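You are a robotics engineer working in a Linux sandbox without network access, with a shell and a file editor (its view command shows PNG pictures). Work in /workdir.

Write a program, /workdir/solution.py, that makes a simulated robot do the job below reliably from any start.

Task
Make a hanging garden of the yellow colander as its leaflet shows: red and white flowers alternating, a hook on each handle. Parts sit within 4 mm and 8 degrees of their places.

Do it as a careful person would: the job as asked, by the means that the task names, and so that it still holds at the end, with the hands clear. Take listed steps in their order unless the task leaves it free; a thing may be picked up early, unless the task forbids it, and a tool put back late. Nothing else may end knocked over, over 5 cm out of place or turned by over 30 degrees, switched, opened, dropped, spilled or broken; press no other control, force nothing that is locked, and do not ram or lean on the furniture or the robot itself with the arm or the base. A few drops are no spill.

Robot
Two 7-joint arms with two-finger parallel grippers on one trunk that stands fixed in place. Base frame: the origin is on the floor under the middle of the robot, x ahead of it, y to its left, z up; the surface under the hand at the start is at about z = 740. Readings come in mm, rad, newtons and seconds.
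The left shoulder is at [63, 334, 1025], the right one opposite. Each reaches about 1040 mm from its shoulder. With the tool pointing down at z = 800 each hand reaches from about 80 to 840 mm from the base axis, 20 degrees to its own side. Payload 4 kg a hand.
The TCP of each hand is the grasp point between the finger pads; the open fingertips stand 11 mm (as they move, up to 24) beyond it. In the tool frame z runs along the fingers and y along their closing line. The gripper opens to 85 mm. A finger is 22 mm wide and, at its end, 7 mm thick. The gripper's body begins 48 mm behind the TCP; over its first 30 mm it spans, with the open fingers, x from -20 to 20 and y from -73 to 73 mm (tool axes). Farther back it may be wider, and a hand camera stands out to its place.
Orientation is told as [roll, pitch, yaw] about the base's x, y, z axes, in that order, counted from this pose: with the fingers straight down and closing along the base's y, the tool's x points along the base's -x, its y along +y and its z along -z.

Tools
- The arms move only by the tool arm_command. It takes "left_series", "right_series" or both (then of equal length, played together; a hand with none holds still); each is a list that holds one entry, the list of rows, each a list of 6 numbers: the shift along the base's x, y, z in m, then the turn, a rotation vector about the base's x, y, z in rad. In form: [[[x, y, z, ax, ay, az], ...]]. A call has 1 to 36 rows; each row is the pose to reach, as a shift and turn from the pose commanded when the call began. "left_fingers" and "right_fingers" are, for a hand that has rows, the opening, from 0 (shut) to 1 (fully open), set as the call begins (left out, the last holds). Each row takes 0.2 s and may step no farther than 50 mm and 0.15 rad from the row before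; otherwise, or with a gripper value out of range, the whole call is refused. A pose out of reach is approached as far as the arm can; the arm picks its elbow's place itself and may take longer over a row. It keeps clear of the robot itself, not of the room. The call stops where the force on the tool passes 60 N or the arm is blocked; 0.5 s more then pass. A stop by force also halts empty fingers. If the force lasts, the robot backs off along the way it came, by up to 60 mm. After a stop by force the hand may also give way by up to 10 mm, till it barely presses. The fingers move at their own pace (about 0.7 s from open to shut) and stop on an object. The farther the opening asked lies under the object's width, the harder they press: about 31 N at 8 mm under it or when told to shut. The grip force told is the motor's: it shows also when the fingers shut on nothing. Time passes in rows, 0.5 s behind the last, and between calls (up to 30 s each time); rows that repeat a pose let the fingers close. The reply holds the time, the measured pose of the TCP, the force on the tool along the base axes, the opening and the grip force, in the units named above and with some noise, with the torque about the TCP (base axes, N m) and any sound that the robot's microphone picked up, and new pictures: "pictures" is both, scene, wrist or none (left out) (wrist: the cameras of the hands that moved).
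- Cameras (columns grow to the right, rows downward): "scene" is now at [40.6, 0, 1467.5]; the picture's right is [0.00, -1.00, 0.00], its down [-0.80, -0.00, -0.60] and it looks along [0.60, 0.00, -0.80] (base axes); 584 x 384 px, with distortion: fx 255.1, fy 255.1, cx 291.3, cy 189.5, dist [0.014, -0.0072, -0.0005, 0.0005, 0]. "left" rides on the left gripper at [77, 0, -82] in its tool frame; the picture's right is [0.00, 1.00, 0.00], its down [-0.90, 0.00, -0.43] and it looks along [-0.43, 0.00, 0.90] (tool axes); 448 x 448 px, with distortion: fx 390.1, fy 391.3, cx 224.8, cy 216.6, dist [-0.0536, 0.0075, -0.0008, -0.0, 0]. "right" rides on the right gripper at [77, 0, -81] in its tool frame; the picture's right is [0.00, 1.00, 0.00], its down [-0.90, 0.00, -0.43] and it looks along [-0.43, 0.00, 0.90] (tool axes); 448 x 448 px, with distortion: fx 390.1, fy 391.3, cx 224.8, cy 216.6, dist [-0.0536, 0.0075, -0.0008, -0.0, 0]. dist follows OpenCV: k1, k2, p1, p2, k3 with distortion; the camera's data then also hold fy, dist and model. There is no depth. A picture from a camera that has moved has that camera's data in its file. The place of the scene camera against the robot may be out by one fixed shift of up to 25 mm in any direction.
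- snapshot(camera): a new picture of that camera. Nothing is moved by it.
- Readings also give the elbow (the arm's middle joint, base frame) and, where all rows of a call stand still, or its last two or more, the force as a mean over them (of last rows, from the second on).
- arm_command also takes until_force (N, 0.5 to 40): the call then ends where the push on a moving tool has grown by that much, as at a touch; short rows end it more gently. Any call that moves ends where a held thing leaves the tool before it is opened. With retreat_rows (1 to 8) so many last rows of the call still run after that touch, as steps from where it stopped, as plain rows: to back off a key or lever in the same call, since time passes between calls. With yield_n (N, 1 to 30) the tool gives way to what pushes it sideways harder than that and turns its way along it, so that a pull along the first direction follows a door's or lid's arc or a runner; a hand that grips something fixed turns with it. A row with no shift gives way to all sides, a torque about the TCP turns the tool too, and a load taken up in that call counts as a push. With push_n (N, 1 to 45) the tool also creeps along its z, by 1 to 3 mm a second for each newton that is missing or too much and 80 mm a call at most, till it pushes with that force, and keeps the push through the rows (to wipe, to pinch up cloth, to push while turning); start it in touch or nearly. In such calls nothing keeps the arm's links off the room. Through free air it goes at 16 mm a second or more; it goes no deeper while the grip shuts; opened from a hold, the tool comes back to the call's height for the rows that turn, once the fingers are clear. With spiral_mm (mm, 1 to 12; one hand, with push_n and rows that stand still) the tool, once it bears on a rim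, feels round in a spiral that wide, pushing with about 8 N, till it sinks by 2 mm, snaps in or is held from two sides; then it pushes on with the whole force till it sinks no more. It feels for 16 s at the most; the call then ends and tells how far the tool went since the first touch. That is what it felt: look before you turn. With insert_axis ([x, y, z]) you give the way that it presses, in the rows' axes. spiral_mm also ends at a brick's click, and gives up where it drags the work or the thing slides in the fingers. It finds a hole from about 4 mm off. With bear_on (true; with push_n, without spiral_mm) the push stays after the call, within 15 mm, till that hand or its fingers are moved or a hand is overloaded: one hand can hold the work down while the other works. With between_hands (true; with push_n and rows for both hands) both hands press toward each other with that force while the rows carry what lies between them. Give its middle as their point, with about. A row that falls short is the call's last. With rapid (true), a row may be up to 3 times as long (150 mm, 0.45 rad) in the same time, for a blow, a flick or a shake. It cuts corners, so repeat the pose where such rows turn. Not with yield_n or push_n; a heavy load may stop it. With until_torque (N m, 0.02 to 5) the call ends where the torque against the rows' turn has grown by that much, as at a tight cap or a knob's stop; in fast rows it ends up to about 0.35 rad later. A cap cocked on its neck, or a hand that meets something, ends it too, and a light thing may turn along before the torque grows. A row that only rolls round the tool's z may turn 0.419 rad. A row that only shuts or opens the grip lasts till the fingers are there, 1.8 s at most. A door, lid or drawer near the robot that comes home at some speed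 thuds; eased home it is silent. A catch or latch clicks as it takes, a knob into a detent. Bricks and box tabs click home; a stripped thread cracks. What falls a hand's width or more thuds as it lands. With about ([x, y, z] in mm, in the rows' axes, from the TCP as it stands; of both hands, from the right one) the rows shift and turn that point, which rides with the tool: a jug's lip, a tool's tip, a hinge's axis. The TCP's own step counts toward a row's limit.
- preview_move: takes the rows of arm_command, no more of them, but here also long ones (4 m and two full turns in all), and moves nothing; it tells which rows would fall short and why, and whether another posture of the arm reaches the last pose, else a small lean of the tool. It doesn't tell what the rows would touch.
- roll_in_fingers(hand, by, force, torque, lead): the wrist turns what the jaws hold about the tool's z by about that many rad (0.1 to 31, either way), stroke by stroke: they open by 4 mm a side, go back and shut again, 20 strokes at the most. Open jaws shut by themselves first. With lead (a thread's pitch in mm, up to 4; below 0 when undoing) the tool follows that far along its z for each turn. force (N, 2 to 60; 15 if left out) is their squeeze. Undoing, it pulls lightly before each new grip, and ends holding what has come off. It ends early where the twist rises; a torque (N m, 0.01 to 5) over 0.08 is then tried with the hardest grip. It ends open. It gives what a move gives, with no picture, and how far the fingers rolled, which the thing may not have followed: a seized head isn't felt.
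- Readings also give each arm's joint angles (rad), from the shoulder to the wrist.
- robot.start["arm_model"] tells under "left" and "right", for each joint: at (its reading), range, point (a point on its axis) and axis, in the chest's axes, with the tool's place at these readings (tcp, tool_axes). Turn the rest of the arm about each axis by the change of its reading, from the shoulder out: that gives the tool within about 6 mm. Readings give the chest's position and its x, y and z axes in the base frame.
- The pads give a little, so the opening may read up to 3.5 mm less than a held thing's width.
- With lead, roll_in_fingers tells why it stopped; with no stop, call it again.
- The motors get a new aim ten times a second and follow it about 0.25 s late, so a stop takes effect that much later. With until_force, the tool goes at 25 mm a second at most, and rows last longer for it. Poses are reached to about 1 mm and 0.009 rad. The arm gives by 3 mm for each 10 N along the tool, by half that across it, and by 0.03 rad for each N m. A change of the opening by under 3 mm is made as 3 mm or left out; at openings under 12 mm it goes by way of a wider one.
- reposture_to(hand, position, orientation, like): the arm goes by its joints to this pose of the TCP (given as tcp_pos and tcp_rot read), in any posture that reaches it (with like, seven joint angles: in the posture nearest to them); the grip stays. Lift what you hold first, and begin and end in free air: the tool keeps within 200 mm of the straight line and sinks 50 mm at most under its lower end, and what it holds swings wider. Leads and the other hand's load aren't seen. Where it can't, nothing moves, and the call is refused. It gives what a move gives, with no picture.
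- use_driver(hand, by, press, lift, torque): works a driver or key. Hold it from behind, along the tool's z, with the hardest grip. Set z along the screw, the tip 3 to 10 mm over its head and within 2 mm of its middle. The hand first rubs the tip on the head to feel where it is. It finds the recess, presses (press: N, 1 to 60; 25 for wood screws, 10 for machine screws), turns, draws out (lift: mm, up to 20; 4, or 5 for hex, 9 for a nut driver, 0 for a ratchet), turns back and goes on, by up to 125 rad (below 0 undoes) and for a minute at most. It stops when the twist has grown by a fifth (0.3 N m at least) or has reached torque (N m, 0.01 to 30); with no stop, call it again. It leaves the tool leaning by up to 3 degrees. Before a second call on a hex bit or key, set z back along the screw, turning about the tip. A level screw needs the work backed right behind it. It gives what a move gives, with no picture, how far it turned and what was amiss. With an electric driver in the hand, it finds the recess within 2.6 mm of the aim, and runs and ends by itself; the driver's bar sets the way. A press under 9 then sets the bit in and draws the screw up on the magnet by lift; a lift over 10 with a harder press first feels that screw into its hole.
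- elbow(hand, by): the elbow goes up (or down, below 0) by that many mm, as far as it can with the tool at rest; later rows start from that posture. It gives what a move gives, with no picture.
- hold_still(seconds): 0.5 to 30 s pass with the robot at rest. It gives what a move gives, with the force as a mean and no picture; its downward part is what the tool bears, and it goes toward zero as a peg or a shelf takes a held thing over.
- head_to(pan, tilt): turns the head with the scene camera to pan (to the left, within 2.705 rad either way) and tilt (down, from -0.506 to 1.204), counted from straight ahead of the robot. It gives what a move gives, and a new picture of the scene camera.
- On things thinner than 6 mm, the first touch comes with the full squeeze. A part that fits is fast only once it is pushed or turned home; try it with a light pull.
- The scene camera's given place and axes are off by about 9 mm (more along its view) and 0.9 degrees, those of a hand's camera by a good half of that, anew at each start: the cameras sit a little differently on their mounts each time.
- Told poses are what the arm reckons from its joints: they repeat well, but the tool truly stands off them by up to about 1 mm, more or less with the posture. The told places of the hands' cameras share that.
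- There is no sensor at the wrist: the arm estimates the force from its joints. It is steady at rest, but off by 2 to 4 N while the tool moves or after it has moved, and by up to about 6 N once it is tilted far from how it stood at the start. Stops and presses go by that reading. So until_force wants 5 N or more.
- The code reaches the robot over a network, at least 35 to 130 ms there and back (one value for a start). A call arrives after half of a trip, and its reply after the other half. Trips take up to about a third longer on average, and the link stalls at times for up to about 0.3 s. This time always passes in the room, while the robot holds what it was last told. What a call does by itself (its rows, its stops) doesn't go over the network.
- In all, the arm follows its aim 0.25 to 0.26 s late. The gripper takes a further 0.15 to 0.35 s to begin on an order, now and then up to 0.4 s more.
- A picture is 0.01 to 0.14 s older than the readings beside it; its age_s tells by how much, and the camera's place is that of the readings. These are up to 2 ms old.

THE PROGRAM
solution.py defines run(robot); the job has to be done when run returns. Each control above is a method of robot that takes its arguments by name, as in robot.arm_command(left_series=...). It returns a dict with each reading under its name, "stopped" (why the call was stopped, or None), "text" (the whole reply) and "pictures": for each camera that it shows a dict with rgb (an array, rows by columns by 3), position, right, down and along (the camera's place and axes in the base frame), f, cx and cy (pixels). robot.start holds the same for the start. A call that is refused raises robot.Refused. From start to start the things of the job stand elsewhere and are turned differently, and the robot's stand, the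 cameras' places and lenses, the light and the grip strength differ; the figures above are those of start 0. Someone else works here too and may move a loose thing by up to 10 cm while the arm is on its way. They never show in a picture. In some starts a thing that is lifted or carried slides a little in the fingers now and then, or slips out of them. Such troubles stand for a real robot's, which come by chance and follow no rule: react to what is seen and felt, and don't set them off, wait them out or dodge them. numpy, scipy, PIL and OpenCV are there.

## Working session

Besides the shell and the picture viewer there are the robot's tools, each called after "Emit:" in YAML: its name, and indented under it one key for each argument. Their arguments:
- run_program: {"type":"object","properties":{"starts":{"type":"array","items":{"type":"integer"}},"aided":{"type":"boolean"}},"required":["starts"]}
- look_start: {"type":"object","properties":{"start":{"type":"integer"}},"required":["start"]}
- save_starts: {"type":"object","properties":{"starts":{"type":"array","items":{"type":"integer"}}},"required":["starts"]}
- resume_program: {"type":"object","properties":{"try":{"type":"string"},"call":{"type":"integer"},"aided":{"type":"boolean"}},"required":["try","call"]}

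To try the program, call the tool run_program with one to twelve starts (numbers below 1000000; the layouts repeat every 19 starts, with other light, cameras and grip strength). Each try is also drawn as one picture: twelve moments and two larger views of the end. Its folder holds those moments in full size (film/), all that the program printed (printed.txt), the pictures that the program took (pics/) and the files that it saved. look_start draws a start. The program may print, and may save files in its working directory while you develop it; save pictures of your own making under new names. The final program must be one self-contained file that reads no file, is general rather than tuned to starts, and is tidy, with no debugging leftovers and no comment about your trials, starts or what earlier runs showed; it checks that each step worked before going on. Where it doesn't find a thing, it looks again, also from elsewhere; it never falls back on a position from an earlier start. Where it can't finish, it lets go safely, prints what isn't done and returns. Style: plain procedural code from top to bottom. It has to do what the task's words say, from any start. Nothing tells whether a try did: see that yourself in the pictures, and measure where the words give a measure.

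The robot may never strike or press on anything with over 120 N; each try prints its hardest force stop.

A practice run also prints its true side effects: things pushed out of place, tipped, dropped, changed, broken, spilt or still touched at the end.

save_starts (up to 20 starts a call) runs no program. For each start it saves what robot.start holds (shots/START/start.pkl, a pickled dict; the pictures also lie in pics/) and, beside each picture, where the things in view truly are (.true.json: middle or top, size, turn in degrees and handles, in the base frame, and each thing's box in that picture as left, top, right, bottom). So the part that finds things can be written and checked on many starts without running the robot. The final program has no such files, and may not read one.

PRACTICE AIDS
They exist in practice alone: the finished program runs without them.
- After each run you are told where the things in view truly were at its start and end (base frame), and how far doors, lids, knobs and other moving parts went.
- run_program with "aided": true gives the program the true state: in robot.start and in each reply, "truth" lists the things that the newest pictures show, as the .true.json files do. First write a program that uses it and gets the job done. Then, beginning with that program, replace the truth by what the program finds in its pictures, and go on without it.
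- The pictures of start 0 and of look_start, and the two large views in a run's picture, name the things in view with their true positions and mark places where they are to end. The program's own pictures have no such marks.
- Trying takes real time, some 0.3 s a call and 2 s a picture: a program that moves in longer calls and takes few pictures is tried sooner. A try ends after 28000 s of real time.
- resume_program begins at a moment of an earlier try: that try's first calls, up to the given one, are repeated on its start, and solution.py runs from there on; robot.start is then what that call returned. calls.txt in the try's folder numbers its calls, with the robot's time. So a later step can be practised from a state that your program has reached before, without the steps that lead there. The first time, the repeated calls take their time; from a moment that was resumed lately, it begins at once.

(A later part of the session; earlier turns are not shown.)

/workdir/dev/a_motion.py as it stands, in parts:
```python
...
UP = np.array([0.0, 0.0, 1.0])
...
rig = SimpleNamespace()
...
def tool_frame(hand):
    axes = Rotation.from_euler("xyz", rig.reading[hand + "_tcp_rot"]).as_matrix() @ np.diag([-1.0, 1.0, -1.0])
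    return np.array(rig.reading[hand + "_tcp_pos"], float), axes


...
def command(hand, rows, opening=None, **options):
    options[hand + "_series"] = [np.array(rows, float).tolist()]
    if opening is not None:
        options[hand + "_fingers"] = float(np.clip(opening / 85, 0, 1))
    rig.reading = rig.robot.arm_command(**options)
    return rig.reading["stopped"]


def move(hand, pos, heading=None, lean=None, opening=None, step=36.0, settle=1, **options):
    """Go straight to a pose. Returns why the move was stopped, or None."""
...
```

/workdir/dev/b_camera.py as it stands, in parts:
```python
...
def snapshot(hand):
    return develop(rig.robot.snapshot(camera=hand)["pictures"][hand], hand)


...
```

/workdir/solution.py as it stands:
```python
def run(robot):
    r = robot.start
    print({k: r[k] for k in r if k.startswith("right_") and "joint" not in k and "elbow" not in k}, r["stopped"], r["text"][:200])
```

Emit:
resume_program:
  try: "081_start182"
  call: 475

```text
start 182: the program ran to its end; ended at 732 s after 0 calls; force stops 0; side effects: none; picture: runs/087_start182/film.png
truly, at the start (base frame, mm): yellow colander middle [474.0, 114.0, 805.0], turned 175.0 degrees; blue cup stopper middle [759.0, 601.0, 756.0], turned 86.0 degrees; cork pot disc middle [479.0, 401.0, 751.0], turned -12.0 degrees; clay watering cup middle [761.0, 430.0, 780.0], turned -130.0 degrees; round drain pad middle [689.0, 318.0, 750.0], turned 138.0 degrees; white flower plug middle [837.0, -352.0, 788.0], turned 145.0 degrees; red flower plug middle [480.0, -493.0, 788.0], turned -23.0 degrees; little clay pot middle [428.0, -321.0, 767.0], turned 98.0 degrees; white flower plug middle [723.0, -294.0, 788.0], turned 68.0 degrees; little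 clay pot middle [544.0, -97.0, 767.0], turned -67.0 degrees; red flower plug middle [588.0, -449.0, 788.0], turned -2.0 degrees; little clay pot middle [374.0, -73.0, 767.0], turned -28.0 degrees; large steel hook middle [696.0, -123.0, 770.0], turned -82.0 degrees; little clay pot middle [566.0, -354.0, 767.0], turned 106.0 degrees; red flower plug middle [533.0, -255.0, 788.0], turned -66.0 degrees; little clay pot middle [811.0, -246.0, 767.0], turned -128.0 degrees
truly, at the end (base frame, mm): yellow colander middle [474.0, 114.0, 805.0], turned 175.0 degrees; blue cup stopper middle [759.0, 601.0, 756.0], turned 86.0 degrees; cork pot disc middle [473.0, 114.0, 875.0], turned -65.0 degrees; clay watering cup middle [473.0, 114.0, 864.0], turned -174.0 degrees; white flower plug middle [544.0, 147.0, 882.0], turned -145.0 degrees; red flower plug middle [537.0, 70.0, 882.0], turned 113.0 degrees; little clay pot middle [412.0, 158.0, 857.0], turned 79.0 degrees; white flower plug middle [411.0, 157.0, 882.0], turned 49.0 degrees; little clay pot middle [544.0, 147.0, 857.0], turned -16.0 degrees; red flower plug middle [588.0, -449.0, 788.0], turned -2.0 degrees; little clay pot middle [480.0, 191.0, 857.0], turned -43.0 degrees; large steel hook middle [696.0, -123.0, 770.0], turned -82.0 degrees; little clay pot middle [403.0, 82.0, 857.0], turned 173.0 degrees; red flower plug middle [479.0, 191.0, 882.0], turned 55.0 degrees; little clay pot middle [468.0, 38.0, 857.0], turned -59.0 degrees; little clay pot middle [538.0, 70.0, 857.0], turned 139.0 degrees
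{'right_tcp_pos': [781.8, -451.5, 771.9], 'right_tcp_rot': [0.002, 0.152, 2.561], 'right_contact_force': [-0.8, -1.8, -0.9], 'right_moment': [0.32, -0.31, 0.08], 'right_opening': 64.4, 'right_gripper_force': 0.1} None time_s: 732.2
left_tcp_pos: [300.0, 580.1, 1100.4]
left_tcp_rot: [0.002, 0.003, 3.138]
left_contact_force: [0.0, 0.4, 0.1]
left_moment: [-0.16, -0.04, -0.13]
left_opening: 67.3
left_gripper_force: 0.0
```

```bash
cd /workdir && cat > exp/g1.py <<'E'
def show(tag):
    r = rig.reading
    print(tag, r["time_s"], r["right_opening"], r["right_gripper_force"], r["right_contact_force"], (r["stopped"] or "")[:50])
def run(robot):
    rig.robot, rig.reading, rig.table, rig.wall = robot, robot.start, 740.0, -800.0
    hand = "right"
    robot.snapshot(camera=hand)
    for asked in STEPS:
        command(hand, np.zeros((5, 6)), asked); show(asked)
        command(hand, np.zeros((1, 6))); show("  ")
        robot.snapshot(camera=hand)
    move(hand, tool_frame(hand)[0] + 50 * UP, step=15, settle=0); show("lift")
    robot.snapshot(camera=hand)
E
(cat dev/a_motion.py exp/g1.py | grep -v '#DEV'; echo "STEPS=[41]") > solution.py
```

```text
(no output)
```

Emit:
resume_program:
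  try: "081_start182"
  call: 475

```text
start 182: the program ran to its end; ended at 737 s after 6 calls; force stops 0; side effects: cp plant3 broken; cp plant3 is still touched; picture: runs/088_start182/film.png
truly, at the start (base frame, mm): yellow colander middle [474.0, 114.0, 805.0], turned 175.0 degrees; blue cup stopper middle [759.0, 601.0, 756.0], turned 86.0 degrees; cork pot disc middle [479.0, 401.0, 751.0], turned -12.0 degrees; clay watering cup middle [761.0, 430.0, 780.0], turned -130.0 degrees; round drain pad middle [689.0, 318.0, 750.0], turned 138.0 degrees; white flower plug middle [837.0, -352.0, 788.0], turned 145.0 degrees; red flower plug middle [480.0, -493.0, 788.0], turned -23.0 degrees; little clay pot middle [428.0, -321.0, 767.0], turned 98.0 degrees; white flower plug middle [723.0, -294.0, 788.0], turned 68.0 degrees; little clay pot middle [544.0, -97.0, 767.0], turned -67.0 degrees; red flower plug middle [588.0, -449.0, 788.0], turned -2.0 degrees; little clay pot middle [374.0, -73.0, 767.0], turned -28.0 degrees; large steel hook middle [696.0, -123.0, 770.0], turned -82.0 degrees; little clay pot middle [566.0, -354.0, 767.0], turned 106.0 degrees; red flower plug middle [533.0, -255.0, 788.0], turned -66.0 degrees; little clay pot middle [811.0, -246.0, 767.0], turned -128.0 degrees
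truly, at the end (base frame, mm): yellow colander middle [474.0, 114.0, 805.0], turned 175.0 degrees; blue cup stopper middle [759.0, 601.0, 756.0], turned 86.0 degrees; cork pot disc middle [473.0, 114.0, 875.0], turned -65.0 degrees; clay watering cup middle [473.0, 114.0, 864.0], turned -174.0 degrees; white flower plug middle [544.0, 147.0, 882.0], turned -145.0 degrees; red flower plug middle [537.0, 70.0, 882.0], turned 113.0 degrees; little clay pot middle [412.0, 158.0, 857.0], turned 79.0 degrees; white flower plug middle [411.0, 157.0, 882.0], turned 49.0 degrees; little clay pot middle [544.0, 147.0, 857.0], turned -16.0 degrees; red flower plug middle [588.0, -449.0, 788.0], turned -2.0 degrees; little clay pot middle [480.0, 191.0, 857.0], turned -43.0 degrees; large steel hook middle [696.0, -123.0, 770.0], turned -82.0 degrees; little clay pot middle [403.0, 82.0, 857.0], turned 173.0 degrees; red flower plug middle [479.0, 191.0, 882.0], turned 55.0 degrees; little clay pot middle [468.0, 38.0, 857.0], turned -59.0 degrees; little clay pot middle [538.0, 70.0, 857.0], turned 139.0 degrees
41 734.7 41.6 1.3 [0.6, -2.2, -0.9] 
   735.3 41.6 0.6 [0.9, -1.4, -0.1] stopped in row 1 (right hand): the held thing left
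lift 736.8 41.6 1.0 [0.2, -2.9, -1.2]
```

```bash
cd /workdir && (cat dev/a_motion.py exp/g1.py | grep -v '#DEV'; echo "STEPS=[55,51.5,48,44.5,41]") > solution.py
```

```text
(no output)
```

Emit:
resume_program:
  try: "081_start182"
  call: 475

```text
start 182: the program ran to its end; ended at 747 s after 18 calls; force stops 0; side effects: cp plant3 is still touched; picture: runs/089_start182/film.png
truly, at the start (base frame, mm): yellow colander middle [474.0, 114.0, 805.0], turned 175.0 degrees; blue cup stopper middle [759.0, 601.0, 756.0], turned 86.0 degrees; cork pot disc middle [479.0, 401.0, 751.0], turned -12.0 degrees; clay watering cup middle [761.0, 430.0, 780.0], turned -130.0 degrees; round drain pad middle [689.0, 318.0, 750.0], turned 138.0 degrees; white flower plug middle [837.0, -352.0, 788.0], turned 145.0 degrees; red flower plug middle [480.0, -493.0, 788.0], turned -23.0 degrees; little clay pot middle [428.0, -321.0, 767.0], turned 98.0 degrees; white flower plug middle [723.0, -294.0, 788.0], turned 68.0 degrees; little clay pot middle [544.0, -97.0, 767.0], turned -67.0 degrees; red flower plug middle [588.0, -449.0, 788.0], turned -2.0 degrees; little clay pot middle [374.0, -73.0, 767.0], turned -28.0 degrees; large steel hook middle [696.0, -123.0, 770.0], turned -82.0 degrees; little clay pot middle [566.0, -354.0, 767.0], turned 106.0 degrees; red flower plug middle [533.0, -255.0, 788.0], turned -66.0 degrees; little clay pot middle [811.0, -246.0, 767.0], turned -128.0 degrees
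truly, at the end (base frame, mm): yellow colander middle [474.0, 114.0, 805.0], turned 175.0 degrees; blue cup stopper middle [759.0, 601.0, 756.0], turned 86.0 degrees; cork pot disc middle [473.0, 114.0, 875.0], turned -65.0 degrees; clay watering cup middle [473.0, 114.0, 864.0], turned -174.0 degrees; white flower plug middle [544.0, 147.0, 882.0], turned -145.0 degrees; red flower plug middle [537.0, 70.0, 882.0], turned 113.0 degrees; little clay pot middle [412.0, 158.0, 857.0], turned 79.0 degrees; white flower plug middle [411.0, 157.0, 882.0], turned 49.0 degrees; little clay pot middle [544.0, 147.0, 857.0], turned -16.0 degrees; red flower plug middle [588.0, -449.0, 788.0], turned -2.0 degrees; little clay pot middle [480.0, 191.0, 857.0], turned -43.0 degrees; large steel hook middle [696.0, -123.0, 770.0], turned -82.0 degrees; little clay pot middle [403.0, 82.0, 857.0], turned 173.0 degrees; red flower plug middle [479.0, 191.0, 882.0], turned 55.0 degrees; little clay pot middle [468.0, 38.0, 857.0], turned -59.0 degrees; little clay pot middle [538.0, 70.0, 857.0], turned 139.0 degrees
55 734.2 55.1 0.1 [-1.8, -1.9, -0.2] 
   735.0 55.1 0.0 [-1.8, -2.0, -0.2] 
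51.5 736.6 51.2 0.1 [-1.7, -1.9, -0.2] 
   737.3 51.2 0.0 [-1.7, -1.9, -0.1] 
48 738.9 48.5 0.0 [-1.7, -1.9, -0.2] 
   739.7 48.5 0.1 [-1.7, -1.9, -0.1] 
44.5 742.0 44.6 0.7 [-1.8, -1.9, 0.4] 
   742.8 44.6 1.0 [-1.7, -2.0, 0.2] 
41 744.6 41.2 2.2 [-2.2, -2.1, 0.4] 
   745.3 41.2 1.8 [-2.2, -2.1, 0.5] 
lift 746.7 41.2 2.2 [1.4, -2.9, -2.3]
```

```bash
cd /workdir && python - <<'E'
import glob,cv2,numpy as np
ps=sorted(glob.glob('runs/088_start182/pics/*right.png'))[-3:]+sorted(glob.glob('runs/089_start182/pics/*right.png'))[-7:]
print(ps)
ims=[cv2.convertScaleAbs(cv2.imread(p)[150:448,90:360],alpha=2.0) for p in ps]
ims+=[ims[0]*0]*(-len(ims)%5)
cv2.imwrite('/tmp/a.png',np.vstack([np.hstack(ims[k:k+5]) for k in range(0,len(ims),5)]))
E
```

```text
['runs/088_start182/pics/526_right.png', 'runs/088_start182/pics/529_right.png', 'runs/088_start182/pics/531_right.png', 'runs/089_start182/pics/526_right.png', 'runs/089_start182/pics/529_right.png', 'runs/089_start182/pics/532_right.png', 'runs/089_start182/pics/535_right.png', 'runs/089_start182/pics/538_right.png', 'runs/089_start182/pics/541_right.png', 'runs/089_start182/pics/543_right.png']
```

View /tmp/a.png

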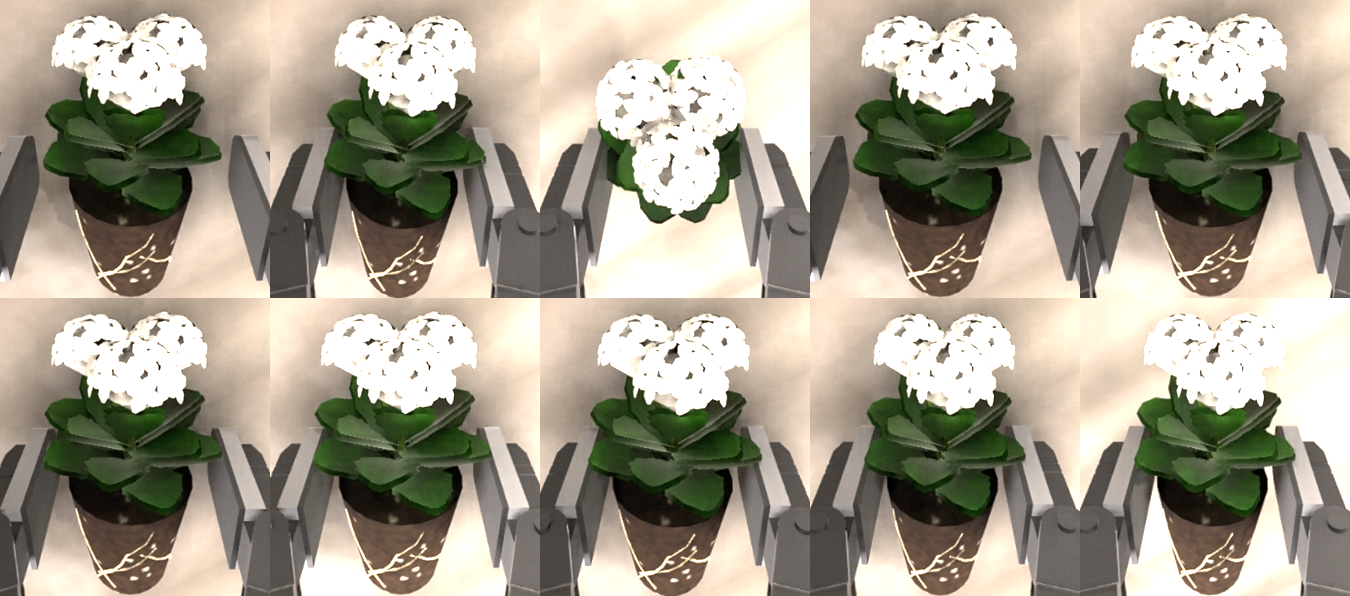

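```bash
cd /workdir && cat dev/f_job.py
```

```text
# ---------------------------------------------------------------- following the colander

def garden_edges():
    """What is seen of the garden from above, in the frame of the disc."""
    kinds = [kind for kind, _ in job.done]
    curves = [RIM[:4]]
    for hole in range(6):
        filling = [kind for kind, k in job.done if k == hole]
        rims = PARTS["pot"].outline + PARTS["pot"].seat * UP if filling else ring(24.5, 130.5)[None]
        curves.append(rims[:1 if len(filling) > 1 else 2] + HOLES[hole])
    top = [kind for kind in ("disc", "cup", "stopper") if kind in kinds][-1]
    curves.append(PARTS[top].outline[top == "disc":][:2] + PARTS[top].seat * UP)
    return np.vstack(curves)


def follow_colander(cam, trust=0.5):
    """Update the colander's pose from a picture. Returns how far it was off, or None if it is not seen."""
    if ("disc", None) in job.done:
        curves, yaw = garden_edges(), job.yaw + job.skew
        shifts = lattice(np.arange(-112, 113, 4), np.arange(-112, 113, 4), [0])
        scores = agreement(cam, standing(curves[:, ::2], shifts + (*job.at[:2], yaw), rig.table), 2.5)
        start = shifts[np.argmax(scores * (1 + 0.3 * (np.abs(shifts).max(1) < 6)))] + (*job.at[:2], yaw)
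        place, score = fit_edges([cam], lambda p: standing(curves, p, rig.table), start, [1.5, 1.5, 0.02], 1.5)
        turned, trust = place[2] - yaw, trust * min(1.0, (score / 0.4) ** 2)
        log('  garden', place[:2] - job.at[:2], np.degrees(turned), score)  #DEV
    else:
        fit = fit_drain_holes([cam], rig.mount[cam.hand], np.array([*job.at, 0, 0, job.yaw]))
        log('  drain', fit and (fit[0] - job.at, np.degrees(wrap(fit[1] - job.yaw, np.pi / 3))))  #DEV
        if fit is None:
            return None
        place, turned, trust, score = fit[0], wrap(fit[1] - job.yaw, np.pi / 3), 1.6 * trust, 1.0
    off = max(apart(place, job.at), 100 * abs(turned))
    if score < (0.12 if off < 6 else 0.2):
        return None
    share = trust if off < 6 else 1.0
    job.at, job.yaw = job.at + share * np.append(place[:2] - job.at[:2], 0), job.yaw + share * turned
    return off


def refind_colander(hand):
    """Look for the colander from higher up, with an empty hand. Returns the picture."""
    for spin in (0.0, 0.8, -0.8, 1.6, -1.6):
        cam = view(hand, job.at + 100 * UP, 400, spin)
        off = follow_colander(cam)
        if off is not None and off < 6:
            return cam
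    raise RuntimeError("the colander was lost from sight")


# ---------------------------------------------------------------- taking a part and setting it down

SOFT = ("pad", "red", "white")


def lift(hand, body):
    """Lift a thing, given as points on it, and bring it out from under the colander's rim if it reaches there."""
    away = level(bearing(body.mean(0) - job.at))
    overlap = (colander_surface() @ away).max() + 6 - (body @ away).min() if body[:, 2].min() < rig.table + 10 else 0
    move(hand, tool_frame(hand)[0] + 50 * UP + max(overlap, 0) * away, step=15, settle=0)


def pick(thing, plan):
    """Grip a loose thing and lift it. Returns it as a load, with its pose in the tool's frame, or None."""
    shape, hand, attitude = PARTS[thing.kind], plan.hand, (plan.heading, plan.lean)
    sight = (plan.heading, max(plan.lean, 0.15)) if shape.fallen else attitude
    width, opened, shut = shape.jaws
    take_turn(hand)
    set_fingers(hand, opened)
    high = grip_point(shape, thing.at, *attitude) + (190 if thing.kind == "disc" else 135 - shape.low) * UP
    if cross(hand, high, *sight) or move(hand, within_reach(hand, high, *sight), *sight):
        return None
    if thing.at[2] < rig.table + 5:
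        found = note_things(snapshot(hand), shape.part if shape.fallen else None)
        forget(thing)
        seen = nearest([other for other in found if other.kind == thing.kind], thing.at, 10)
        log('  seen', seen and (seen.at - thing.at, seen.score))  #DEV
        if seen is None or (shape.fallen and shape.fallen.tilt < 3 and abs(wrap(seen.yaw - thing.yaw)) > 0.15):
            return None
        thing = seen
        room = clearance(obstacles(thing), hand, grip_point(shape, thing.at, *attitude), *attitude, opened)
        if room < 4 and plan.take_merit > 12:
            return None
    if move(hand, grip_point(shape, thing.at, *sight) + (shape.height - shape.low + 14) * UP, *sight, until_force=10):
        return None
    freedoms = ([shift((1.2, 0, 0)), shift((0, 1.2, 0))] + [shift(1.5 * UP)] * int(thing.at[2] > rig.table + 5)
                + [twist(0.03 * UP)] * (shape.period > 0))
    place, axes, score = fit_pose(snapshot(hand), shape.outline, thing.at, turn(thing.yaw), thing.at, freedoms, 1.0)
    log('  close', place - thing.at, score, true(shape.part, place))  #DEV
    forget(thing)
    if score < 0.6 * shape.least:
        return None
    goal = grip_point(shape, place, *attitude)
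    move(hand, goal + (shape.height - shape.low + 6) * UP, *attitude)
    move(hand, goal, *attitude, step=10, until_force=8)
    if tool_frame(hand)[0][2] > goal[2] + (5 if shape.fallen else 3):
        log('  STOPPED EARLY', tool_frame(hand)[0] - goal, rig.reading["stopped"])  #DEV
        return None
    held = set_fingers(hand, shut)
    log('  grip', held, rig.reading[hand + "_gripper_force"], tool_frame(hand)[0] - goal)  #DEV
    if not (shut - 3 if shape.part in SOFT else width - 7) < held < width + 6:
        set_fingers(hand, opened)
        return None
    pos, tool = tool_frame(hand)
    job.load = SimpleNamespace(kind=thing.kind, hand=hand, foot=(place - pos) @ tool * (1, 0, 1), axes=tool.T @ axes,
                               width=held, colour=shape.part in SOFT and between_fingers(shape.part, snapshot(hand)))
    lift(hand, surface(thing))
    return job.load


def between_fingers(part, cam):
    """How many pixels between the fingers have the colour of a soft part."""
    return (coloured(cam, "pad") if part == "pad" else leafy(cam))[200:, 160:290].sum()


def still_held(cam):
    """Whether the load is still in the fingers: a hard one keeps them apart, a soft one has to be seen."""
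    load, part = job.load, PARTS[job.load.kind].part
    log('  held', between_fingers(part, cam), load.colour, true(part, tool_frame(load.hand)[0] + tool_frame(load.hand)[1] @ load.foot))  #DEV
    narrow = rig.reading[load.hand + "_opening"] < load.width - 4
    if between_fingers(part, cam) < load.colour / 4 if part in SOFT else narrow:
        log('  LOST', load.kind, rig.reading[load.hand + "_opening"])  #DEV
        job.load = None
    return job.load is not None


def let_go():
    """Open the fingers round the load, and lift the hand clear of it."""
    hand, shape = job.load.hand, PARTS[job.load.kind]
    job.load = None
    set_fingers(hand, max(shape.jaws[0], rig.reading[hand + "_opening"]) + (22 if shape.part in ("red", "white") else 12))
    rise(hand, tool_frame(hand)[0][2] + 80, step=20)


def lay_down(lean, slack=15, far_from=()):
    """Put the load on a bare place of the table, with the hand at a lean, or at less if there is no room for that.

    It may touch some mm early. Returns that place.
    """
    load = job.load
    shape, hand = PARTS[load.kind], load.hand
    body = shape.fallen.body if shape.fallen else np.zeros((1, 3))
    for attempt in range(5):
        height = -((load.foot + body @ load.axes.T) @ tool_axes(0, lean).T)[:, 2].min()
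        wrong_way_round = bool(shape.fallen) and attempt < 2 and (tool_axes(0, lean) @ load.axes)[0, 0] < -0.7
        goal, heading = free_spot(hand, shape.radius, height, lean, 1.6 * wrong_way_round, far_from)
        log('  lay down', goal, heading, lean)  #DEV
        if goal is None:
            lean *= 0.8
            continue
        stopped = cross(hand, goal, heading, lean, shape.radius, 100)
        if not still_held(snapshot(hand)):
            return goal
        if not (stopped or move(hand, goal + (45 + slack) * UP, heading, lean, until_force=15)):
            move(hand, goal - (1.5 if shape.part in SOFT else 6) * UP, heading, lean, step=6, until_force=7)
        log('  laid', tool_frame(hand)[0] - goal, rig.reading["stopped"])  #DEV
        if tool_frame(hand)[0][2] < goal[2] + slack + 20 * attempt:
            let_go()
            return goal
        job.failures.append((hand, goal, heading, lean))
    raise RuntimeError("there is no room to put the %s down" % shape.part)


def pinch(hand, opening):
    """Close the fingers from an opening on, step by step, till they press lightly. False if they meet nothing."""
    for asked in np.arange(opening, 13, -3.5):
        set_fingers(hand, asked)
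        if rig.reading[hand + "_gripper_force"] > 0.6:
            return True
    return False


def neighbours(spot):
    """The small loose parts round a spot, the nearest first."""
    near = [thing for thing in job.loose if 0 < apart(thing.at, spot) < 190 and PARTS[thing.kind].radius < 50]
    return sorted(near, key=lambda thing: apart(thing.at, spot))


def set_aside(thing, far_from=()):
    """Try to move a loose part to a bare place, which may have to be far from some points. False if it is out of reach."""
    plan = plan_take(thing)
    log('ASIDE', thing, plan)  #DEV
    if plan is None or plan.take_merit < -10:
        return False
    if pick(thing, plan):
        look_for(PARTS[thing.kind].part, lay_down(plan.put_lean, far_from=far_from))
    return True


def dislodge(spot):
    """Sweep what lies at a spot on the table out from under the bowl, or else make room round it.

    Returns where to look for it then, or None if neither can be done.
    """
    if spot[2] > rig.table + 50:
        return None
    plan = apart(spot, job.at) < 160 and all(apart(spot, old) > 12 for old in job.swept) and plan_sweep(spot)
    if not plan:
        return spot if any(set_aside(thing, [spot]) for thing in neighbours(spot)) else None
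    (hand, start, end), before = plan, backed(plan[1], 65)
    job.swept.append(spot)
    take_turn(hand)
    set_fingers(hand, 0)
    if not (cross(hand, *before) or move(hand, *before, until_force=10) or move(hand, *start, step=8, until_force=8)):
        move(hand, *end, step=8, until_force=7)
    log('SWEPT', tool_frame(hand)[0] - end[0], rig.reading["stopped"], rig.reading[hand + "_contact_force"])  #DEV
    back_off(hand, 90)
    rise(hand, rig.table + 200)
    return end[0]


def fetch(part, body, floor):
    """Bring a part that lies anyhow, given as points on it, to a bare place. Returns where to look for it then."""
    plan = plan_fetch(body, floor)
    log('FETCH', part, plan)  #DEV
    if plan is None:
        moved_to = dislodge(body.mean(0))
        if moved_to is None:
            raise RuntimeError("a %s lies out of reach" % part)
        return moved_to
    hand, (pos, *attitude), before = plan.hand, plan.pose, backed(plan.pose, 65)
    take_turn(hand)
    set_fingers(hand, plan.opening)
    if not (cross(hand, *before) or move(hand, within_reach(hand, *before), *attitude, until_force=10)):
        move(hand, pos, *attitude, step=8, until_force=8)
    log('  reached', tool_frame(hand)[0] - pos, rig.reading["stopped"])  #DEV
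    arrived = np.linalg.norm(tool_frame(hand)[0] - pos) < 9
    if arrived and (pinch(hand, min(plan.width - 3, 45)) if part in SOFT else set_fingers(hand, 0) > 10):
        tool = tool_axes(*attitude)
        log('  grip', rig.reading[hand + "_opening"], rig.reading[hand + "_gripper_force"])  #DEV
        job.load = SimpleNamespace(kind=part, hand=hand, foot=(body[:, 2].min() - pos[2]) * tool[2], axes=tool.T, width=14,
                                   colour=part in SOFT and between_fingers(part, snapshot(hand)))
        lift(hand, body)
        return lay_down(attitude[1], 60)
    set_fingers(hand, plan.opening)
    back_off(hand, 50)
    job.failures.append((hand, pos, *attitude))
    return pos


def measure_disc(cam):
    """Correct how the disc is turned in the fingers, by its holes."""
    pos, tool = tool_frame(job.load.hand)
    foot = pos + tool @ job.load.foot
    _, axes, score = fit_pose(cam, PARTS["disc"].outline, foot, tool @ job.load.axes, foot,
                              [shift(vector) for vector in np.eye(3)] + [twist(0.035 * UP)], 1.5)
    log('  disc in hand', _ - foot, np.degrees(wrap(bearing(axes[:, 0]) - bearing(tool @ job.load.axes[:, 0]))), score)  #DEV
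    if score > 0.12:
        job.load.axes = tool.T @ axes


def set_in(heading, hole):
    """Carry the load to its seat, lower it till it bears and let go. False if it did not get there.

    A pot slides the last few mm down its taper by itself, since in the fingers it would shove the disc aside.
    """
    load = job.load
    shape, hand, sure = PARTS[load.kind], load.hand, False
    lean = np.arctan2(load.axes[0, 2], -load.axes[2, 2])
    entry = {"pad": 40, "cup": 72, "pot": 51, "red": 60, "white": 60}.get(load.kind, 20) * UP
    lowest, leeway = {"pot": (7, 16), "stopper": (-1.5, 4)}.get(load.kind, (-1.5, 11))

    def aim():
        skew = wrap(bearing(tool_axes(heading, lean) @ load.axes[:, 0]) - job.yaw, np.pi / 3)
        turned = heading - skew if load.kind == "disc" else heading
        return seat_of(load.kind, hole) - tool_axes(turned, lean) @ load.foot, turned, lean

    for _ in range(6):
        stopped = cross(hand, *aim(), shape.radius, -(tool_axes(0, lean) @ load.foot)[2])
        cam = snapshot(hand)
        if not still_held(cam):
            return False
        off = None if stopped else follow_colander(cam)
        if off is None and not stopped and not sure:
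            refind_colander(OTHER[hand])
            sure = True
        elif not stopped and (off is None or off < 6):
            move_exactly(hand, aim()[0] + entry, *aim()[1:], step=20)
            cam = snapshot(hand)
            if not still_held(cam):
                return False
            if load.kind == "disc":
                measure_disc(cam)
            if (follow_colander(cam, 0.0) or 0) < 6:
                move_exactly(hand, aim()[0] + entry, *aim()[1:], settle=0)
                move(hand, aim()[0] + lowest * UP, *aim()[1:], step=8, until_force=8)
                log('  down', tool_frame(hand)[0] - aim()[0], rig.reading["stopped"], rig.reading[hand + "_contact_force"])  #DEV
                if tool_frame(hand)[0][2] < aim()[0][2] + leeway:
                    let_go()
                    return True
                rise(hand, aim()[0][2] + 90, step=12)
                break
    look_for(load.kind, lay_down(lean))
    return False


def at_seat(kind, hole, cam):
    """The thing that a picture shows at a seat, or None, with how many times the allowed error it is off."""
    shape, flower = PARTS[kind], kind in ("red", "white")
    seat = seat_of(kind, hole)
    rough = nearest(find_things(kind, cam, seat[2]), seat, 25)
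    if flower and not rough:
        return None
    freedoms = ([shift((1.5, 0, 0)), shift((0, 1.5, 0))] + [shift(2 * UP)] * (kind in ("pad", "disc", "cup", "pot"))
                + [twist(0.03 * UP)] * (shape.period > 0))
    start, yaw = (rough.at, rough.yaw) if rough else (seat, job.yaw)
    place, axes, score = fit_pose(cam, shape.outline, start, turn(yaw), seat, freedoms, 1.2)
    skew = wrap(bearing(axes[:, 0]) - job.yaw, np.pi / 3) * (kind == "disc")
    error = max(apart(place, seat) / (7 if flower else 3), abs(place[2] - seat[2]) / 5, abs(skew) / 0.025)
    log('  seated', place - seat, np.degrees(skew), score, error, true(kind, seat))  #DEV
    if score < (0.85 if rough else 1.05) * shape.least:
        return None
    return SimpleNamespace(kind=kind, at=place, yaw=bearing(axes[:, 0]), score=score, error=error, skew=skew)


def view_seat(kind, hole, hand, spin=0.0):
    take_turn(hand)
    set_fingers(hand, 85)
    cam = view(hand, (seat_of(kind, hole) + job.at) / 2 + 60 * UP, 290, spin)
    follow_colander(cam)
    return cam


def check_seat(kind, hole, cam):
    """Look at a seat in a picture, and from above if that does not show the part well seated."""
    thing = at_seat(kind, hole, cam)
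    for spin in (0.9, -0.4):
        if thing is None or thing.error > 1:
            thing = at_seat(kind, hole, view_seat(kind, hole, cam.hand, spin))
    return thing


def clear_the_way(thing, seat, hole):
    """Set aside the loose part that most hinders taking a thing. False if that does not help."""
    def gain(other):
        everything = job.loose
        forget(other)
        plan = plan_take(thing, seat, hole)
        job.loose = everything
        return plan.take_merit if plan else -np.inf

    gains = [(gain(other), other) for other in neighbours(thing.at)]
    merit, blocker = max(gains, key=lambda pair: pair[0], default=(0, None))
    return merit > 14 and set_aside(blocker)


def spots_under_bowl(part, angle):
    """Where a slanted look from one side shows a part's colour on the table under the bowl."""
    target, points, choices = job.at + 95 * level(angle) + 22 * UP, obstacles(), []
    for hand, (facing, lean), slant in product(SHOULDER, ((angle, -0.25), (angle + np.pi, 1.15)), (0, 0.4, -0.4)):
        pose = target - tool_axes(facing + slant, lean) @ (CAMERA_AT + CAMERA_ALONG * 380), facing + slant, lean
        choices.append((merit_of(hand, pose, points, 40, 85) - 10 * abs(slant), hand, *pose[1:]))
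    merit, hand, heading, lean = max(choices)
    if merit < 0:
        return []
    spots = stray_spots(view(hand, target, 380, heading - outward(hand, target), lean), part)
    log('UNDER', angle, hand, heading, lean, [spot - job.at for spot in spots if apart(spot, target) < 75])  #DEV
    return [spot for spot in spots if apart(spot, target) < 75]


def fetch_stray(part, centre, floor):
    """Look at a place from all sides, and fetch a part that lies there. Returns where to look for it then, or None."""
    target = np.array([*centre[:2], rig.table + 150])
    cams = [mark_colours(view(nearer_hand(target), target, 340, spin, lean), part)
            for spin, lean in ((0, 1.0), (0, LOOK_DOWN), (1.6, -0.1), (0, -0.1), (-1.6, -0.1))]
    body = fit_stray(part, cams, centre, floor)
    return None if body is None else fetch(part, body, floor)


def recover(part, doubtful):
    """Bring out a lost part from a doubtful spot, or from under or in the colander, unless it is a pot that found a hole.

    Returns where to look for it then, or None if it is not there.
    """
    for spot in doubtful[:3]:
        moved_to = fetch_stray(part, spot, rig.table)
        if moved_to is not None:
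            return moved_to
    cam = view_seat(part, None, nearer_hand(job.at))
    pots = find_things(part, cam, seat_of(part)[2]) if part == "pot" else []
    job.done += [(part, hole) for hole in range(6) if (part, hole) not in job.done and nearest(pots, seat_of(part, hole), 3)]
    if not missing(part):
        return job.at
    for spot in (spot for angle in AROUND[::6] for spot in spots_under_bowl(part, angle)):
        moved_to = dislodge(spot)
        if moved_to is not None:
            return moved_to
    return fetch_stray(part, job.at, rig.table + (130.5 if ("disc", None) in job.done else 30))


def put_in(part, hole=None, cam=None):
    """Bring one part to its seat, of which there may be a picture, and check it there.

    A fallen part is stood up first, or laid in a new place where that can be done. One that sits badly is taken again.
    """
    near, corrections, laid_at = job.at, 0, []
    for _ in range(18):
        seated = cam and check_seat(part, hole, cam)
        if seated and seated.error <= min(1 + 0.3 * corrections, 2):
            job.done.append((part, hole))
            job.skew += seated.skew
        if (part, hole) in job.done:
            return
        if not seated:
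            doubtful = look_for(part, near)
            taken_to = recover(part, doubtful) if missing(part) and PARTS[part].profile else None
            if taken_to is not None:
                near, cam = taken_to, view_seat(part, hole, min(rig.out))
                continue
        seat, corrections = seat_of(part, hole), corrections + bool(seated)
        plans = [(plan_take(thing, seat, hole), thing) for thing in ([seated] if seated else loose(part))]
        plan, thing = max((pair for pair in plans if pair[0]), default=(None, None),
                          key=lambda pair: pair[0].merit + 10 * (pair[0].hand in rig.out))
        near, cam = thing.at if plan else near, None
        if plan and not seated and plan.take_merit < 10 and clear_the_way(thing, seat, hole):
            continue
        awkward = [thing for thing in loose(part) if PARTS[thing.kind].fallen or apart(thing.at, job.at) < 190]
        if awkward and PARTS[part].profile and not seated and (plan is None or plan.take_merit < -5):
            forget(awkward[0])
            near = fetch(part, surface(awkward[0]), rig.table)
            continue
        if plan is None:
            raise RuntimeError("no %s was found within reach" % part)
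        log(thing.kind, hole, thing.at[:2], plan.hand, np.degrees([plan.heading, getattr(plan, 'put_heading', 0)]).round(), plan.lean, plan.put_lean, plan.take_merit, plan.merit, rig.reading["time_s"])  #DEV
        if not pick(thing, plan):
            job.failures.append((plan.hand, thing.at, plan.heading, plan.lean))
            cam = seated and view_seat(part, hole, plan.hand)
        elif PARTS[thing.kind].fallen:
            near = lay_down(plan.put_lean, far_from=laid_at if plan.put_lean == plan.lean else ())
            laid_at.append(near)
        elif set_in(plan.put_heading, hole):
            cam = snapshot(plan.hand)
            if part != "disc":
                follow_colander(cam)
        else:
            job.failures.append((plan.hand, seat, plan.put_heading, plan.lean))
            cam = view_seat(part, hole, plan.hand)
    raise RuntimeError("the %s could not be put in" % part)
```

```bash
cd /workdir && cat dev/a_motion.py && cat exp/g1.py
```

```text
"""Build the hanging garden in the yellow colander, in the order of its leaflet.

Lengths are in mm and angles in rad, in the robot's base frame. A hand's attitude is a heading (the
side that its camera is on) and a lean (how far the fingers point that way instead of straight
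down), so the closing line is always level.
"""
from contextlib import suppress
from itertools import product
from types import SimpleNamespace

import cv2
import numpy as np
from scipy import ndimage
from scipy.optimize import least_squares
from scipy.spatial import cKDTree
from scipy.spatial.distance import cdist
from scipy.spatial.transform import Rotation

UP = np.array([0.0, 0.0, 1.0])
SHOULDER = {"left": np.array([60.0, 330.0, 1025.0]), "right": np.array([60.0, -330.0, 1025.0])}
OTHER = {"left": "right", "right": "left"}
UPPER_ARM, FOREARM, WRIST_BACK = 420.8, 314.4, 309.5
MIN_REACH, MAX_REACH = 280.0, 724.0
OFF_THE_WALL = 160.0  # The wrist keeps this far from the wall on the right, which carries a rail of pegs.
UNSEEN_WALL = -520.0  # As long as that wall has not been seen, the arms keep in as if it stood this near.
NEAR_EDGE = 230.0  # Nearer to the robot than this, pictures show the floor and not the table.
CAMERA_AT = np.array([77.0, 0.0, -82.0])
CAMERA_ALONG = np.array([-0.43, 0.0, 0.903])
LOOK_DOWN = 0.44

rig = SimpleNamespace()
job = SimpleNamespace()


# ---------------------------------------------------------------- moving the arms

def wrap(angle, period=2 * np.pi):
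    return (angle + period / 2) % period - period / 2


def level(angle):
    return np.array([np.cos(angle), np.sin(angle), 0.0])


def bearing(vector):
    return np.arctan2(vector[1], vector[0])


def turn(angle):
    return np.array([level(angle), level(angle + np.pi / 2), UP]).T


def apart(a, b):
    return np.hypot(a[0] - b[0], a[1] - b[1])


def tool_axes(heading, lean):
    ahead = level(heading)
    return np.array([ahead * np.cos(lean) + UP * np.sin(lean), level(heading - np.pi / 2),
                     ahead * np.sin(lean) - UP * np.cos(lean)]).T


def attitude_of(axes):
    return np.arctan2(axes[0, 1], -axes[1, 1]), np.arctan2(axes[2, 0], -axes[2, 2])


def backed(pose, distance):
    """A hand's pose drawn back along its fingers."""
    return (pose[0] - distance * tool_axes(*pose[1:])[:, 2], *pose[1:])


def outward(hand, point):
    return bearing(np.asarray(point)[:2] - SHOULDER[hand][:2])


def nearer_hand(point):
    return min(SHOULDER, key=lambda hand: apart(SHOULDER[hand], point))


def unwound(hand, point, heading):
    """The heading that the wrist reaches without turning the camera past the shoulder."""
    return outward(hand, point) + wrap(heading - outward(hand, point))


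def tool_frame(hand):
    axes = Rotation.from_euler("xyz", rig.reading[hand + "_tcp_rot"]).as_matrix() @ np.diag([-1.0, 1.0, -1.0])
    return np.array(rig.reading[hand + "_tcp_pos"], float), axes


def tool_pose(hand):
    pos, axes = tool_frame(hand)
    heading, lean = attitude_of(axes)
    return pos, unwound(hand, pos, heading), lean


def wrist_from_shoulder(hand, pos, heading, lean):
    return pos - WRIST_BACK * tool_axes(heading, lean)[:, 2] - SHOULDER[hand]


def within_reach(hand, pos, heading, lean):
    """The point itself, or the nearest one at that height that the arm reaches clear of the wall."""
    wrist = wrist_from_shoulder(hand, pos, heading, lean)
    inward = (0.0, max(0.0, rig.wall + OFF_THE_WALL - wrist[1] - SHOULDER[hand][1]), 0.0)
    pos, wrist = pos + inward, wrist + inward
    limits = np.sqrt(np.maximum(np.array([MIN_REACH, MAX_REACH]) ** 2 - wrist[2] ** 2, 1.0))
    return pos + np.append(wrist[:2], 0.0) * (np.clip(1.0, *limits / np.hypot(*wrist[:2])) - 1)


def elbow_up(hand, pos, heading, lean):
    """Joint angles for a pose with the elbow right above the line from shoulder to wrist."""
    wrist = wrist_from_shoulder(hand, pos, heading, lean)
    span = np.linalg.norm(wrist)
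    bend = np.arccos(np.clip((span ** 2 - UPPER_ARM ** 2 - FOREARM ** 2) / (2 * UPPER_ARM * FOREARM), -1, 1))
    slant = np.arccos(wrist[2] / span) - np.arctan2(FOREARM * np.sin(bend), UPPER_ARM + FOREARM * np.cos(bend))
    forearm = Rotation.from_euler("ZY", [bearing(wrist), slant + bend]).as_matrix()
    tool = forearm.T @ tool_axes(heading, lean) @ turn(np.pi)
    roll = bearing(tool[:, 2])
    if abs(roll) > np.pi / 2 + 0.8 * np.hypot(*tool[:2, 2]):
        roll = wrap(roll, np.pi)
    tool = turn(-roll) @ tool
    side = np.sign(SHOULDER[hand][1])
    return np.array([-side * bearing(wrist), slant, 0.0, bend, side * roll, np.arctan2(tool[0, 2], tool[2, 2]),
                     side * np.arctan2(tool[1, 0], tool[1, 1])])


def command(hand, rows, opening=None, **options):
    options[hand + "_series"] = [np.array(rows, float).tolist()]
    if opening is not None:
        options[hand + "_fingers"] = float(np.clip(opening / 85, 0, 1))
    rig.reading = rig.robot.arm_command(**options)
    return rig.reading["stopped"]


def move(hand, pos, heading=None, lean=None, opening=None, step=36.0, settle=1, **options):
    """Go straight to a pose. Returns why the move was stopped, or None."""
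    pos0, heading0, lean0 = tool_pose(hand)
    pos = np.asarray(pos, float)
    heading = heading0 if heading is None else unwound(hand, pos, heading)
    lean = lean0 if lean is None else lean
    count = int(np.ceil(max(1, np.linalg.norm(pos - pos0) / step, np.hypot(heading - heading0, lean - lean0) / 0.11)))
    while True:
        way = np.linspace([*pos0, heading0, lean0], [*pos, heading, lean], count + 1)
        detour = np.array([within_reach(hand, pose[:3], *pose[3:]) - pose[:3] for pose in way])
        way[:, :3] += detour - np.linspace(detour[0], detour[-1], count + 1)
        if np.linalg.norm(np.diff(way[:, :3], axis=0), axis=1).max() < 44 or count > 200:
            break
        count += 2
    way = np.vstack([way[1:]] + [way[-1]] * settle)
    for first in range(0, len(way), 24):
        here, axes = tool_frame(hand)
        rows = np.array([[*(pose[:3] - here) / 1000, *Rotation.from_matrix(tool_axes(*pose[3:]) @ axes.T).as_rotvec()]
                         for pose in way[first:first + 24]])
        catch_up = np.linspace(0, rows[0], int(max(np.linalg.norm(rows[0].reshape(2, 3), axis=1) / (0.048, 0.14))) + 2)[1:-1]
        if command(hand, np.vstack([catch_up, rows]), opening, **options):
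            break
    return rig.reading["stopped"]


def move_exactly(hand, pos, heading, lean, **options):
    stopped = move(hand, pos, heading, lean, **options)
    for _ in range(2):
        if not stopped and np.linalg.norm(tool_frame(hand)[0] - pos) > 0.7:
            stopped = move(hand, pos, heading, lean)
    return stopped


def set_fingers(hand, opening):
    """Ask for an opening, and return what it is once the fingers have come to rest."""
    command(hand, np.zeros((5, 6)), opening)
    for _ in range(4):
        before = rig.reading[hand + "_opening"]
        command(hand, np.zeros((1, 6)))
        if abs(rig.reading[hand + "_opening"] - before) < 0.8:
            break
    return rig.reading[hand + "_opening"]


def rise(hand, height, **options):
    pos, heading, lean = tool_pose(hand)
    if pos[2] < height - 2:
        return move(hand, within_reach(hand, np.array([pos[0], pos[1], height]), heading, lean), **options)
    return None


def back_off(hand, distance):
    pos, axes = tool_frame(hand)
    move(hand, within_reach(hand, pos - distance * axes[:, 2], *attitude_of(axes)), step=15)


def swing(hand, pos, heading, lean):
    """Cross free air by the joints, which keeps the elbow up, in short legs, which keep the way straight."""
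    start, goal = np.hstack(tool_pose(hand)), np.hstack([pos, unwound(hand, pos, heading), lean])
    stops = [start, goal]
    if abs(goal - start)[3] > 0.5:
        stops[1:1] = [np.append(stop[:4], np.clip(stop[4], -0.1, 0.4)) for stop in stops if not -0.5 < stop[4] < 0.95]
    legs = [np.linspace(a, b, int(max(np.linalg.norm((b - a)[:3]) / 300, *abs(b - a)[3:] / (2.2, 0.9))) + 2)[1:]
            for a, b in zip(stops, stops[1:])]
    for leg in np.vstack(legs):
        pose = within_reach(hand, leg[:3], *leg[3:]), *leg[3:]
        try:
            rig.reading = rig.robot.reposture_to(hand=hand, position=pose[0].tolist(), like=elbow_up(hand, *pose).tolist(),
                                                 orientation=[0.0, float(leg[4]), float(wrap(leg[3] + np.pi))])
        except rig.robot.Refused:
            log('REFUSED', hand, pose, rig.reading[hand + "_joint angles"], elbow_up(hand, *pose), __import__('sys').exc_info()[1])  #DEV
            move(hand, *pose)
        if rig.reading["stopped"]:
            return rig.reading["stopped"]
    return None


def travel(hand, pos, heading, lean, height):
    """Go up to a safe height and across to above a point."""
    goal = within_reach(hand, np.array([pos[0], pos[1], max(height, pos[2])]), heading, lean)
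    stopped = rise(hand, height, settle=0)
    return stopped if stopped and tool_frame(hand)[0][2] < height - 30 else swing(hand, goal, heading, lean)


def parking(hand):
    return within_reach(hand, np.array([300.0, np.sign(SHOULDER[hand][1]) * 580.0, 1100.0]), 0.0, 0.0)


def reaches(hand, pos, heading, lean):
    """Whether the arm takes a pose with ease, clear of the wall, the trunk and the other hand's parking place."""
    wrist = wrist_from_shoulder(hand, pos, heading, lean)
    x, y, z = wrist + SHOULDER[hand]
    if not (MIN_REACH - 1 < np.linalg.norm(wrist) < MAX_REACH + 1 and y > rig.wall + OFF_THE_WALL - 1
            and np.hypot(x, y) > (280 if z < 1000 else 200)
            and min(apart(point, parking(OTHER[hand])) for point in (pos, (x, y))) > 200):
        return False
    joints, (low, high) = elbow_up(hand, pos, heading, lean), rig.ranges[hand].T
    return joints[0] < 1.25 and (np.abs(joints - (low + high) / 2) < np.minimum((high - low) / 2 - 0.06, 2.8)).all()


def park(hand):
    if hand in rig.out:
        travel(hand, parking(hand), 0.0, 0.0, rig.table + 300)
        rig.out.remove(hand)


def take_turn(hand):
    """Clear the table for one hand."""
    park(OTHER[hand])
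    rig.out.add(hand)


def view(hand, target, distance, spin=0.0, lean=LOOK_DOWN):
    """Take a picture of a point from above with an empty hand."""
    take_turn(hand)
    heading = outward(hand, target) + spin
    pos = target - tool_axes(heading, lean) @ (CAMERA_AT + CAMERA_ALONG * distance)
    pos = within_reach(hand, pos, heading, lean)
    if travel(hand, pos, heading, lean, rig.table + 270) or (pos[2] < rig.table + 270 and move(hand, pos, heading, lean)):
        raise RuntimeError("the %s arm was stopped on its way" % hand)
    return snapshot(hand)
def show(tag):
    r = rig.reading
    print(tag, r["time_s"], r["right_opening"], r["right_gripper_force"], r["right_contact_force"], (r["stopped"] or "")[:50])
def run(robot):
    rig.robot, rig.reading, rig.table, rig.wall = robot, robot.start, 740.0, -800.0
    hand = "right"
    robot.snapshot(camera=hand)
    for asked in STEPS:
        command(hand, np.zeros((5, 6)), asked); show(asked)
        command(hand, np.zeros((1, 6))); show("  ")
        robot.snapshot(camera=hand)
    move(hand, tool_frame(hand)[0] + 50 * UP, step=15, settle=0); show("lift")
    robot.snapshot(camera=hand)
```

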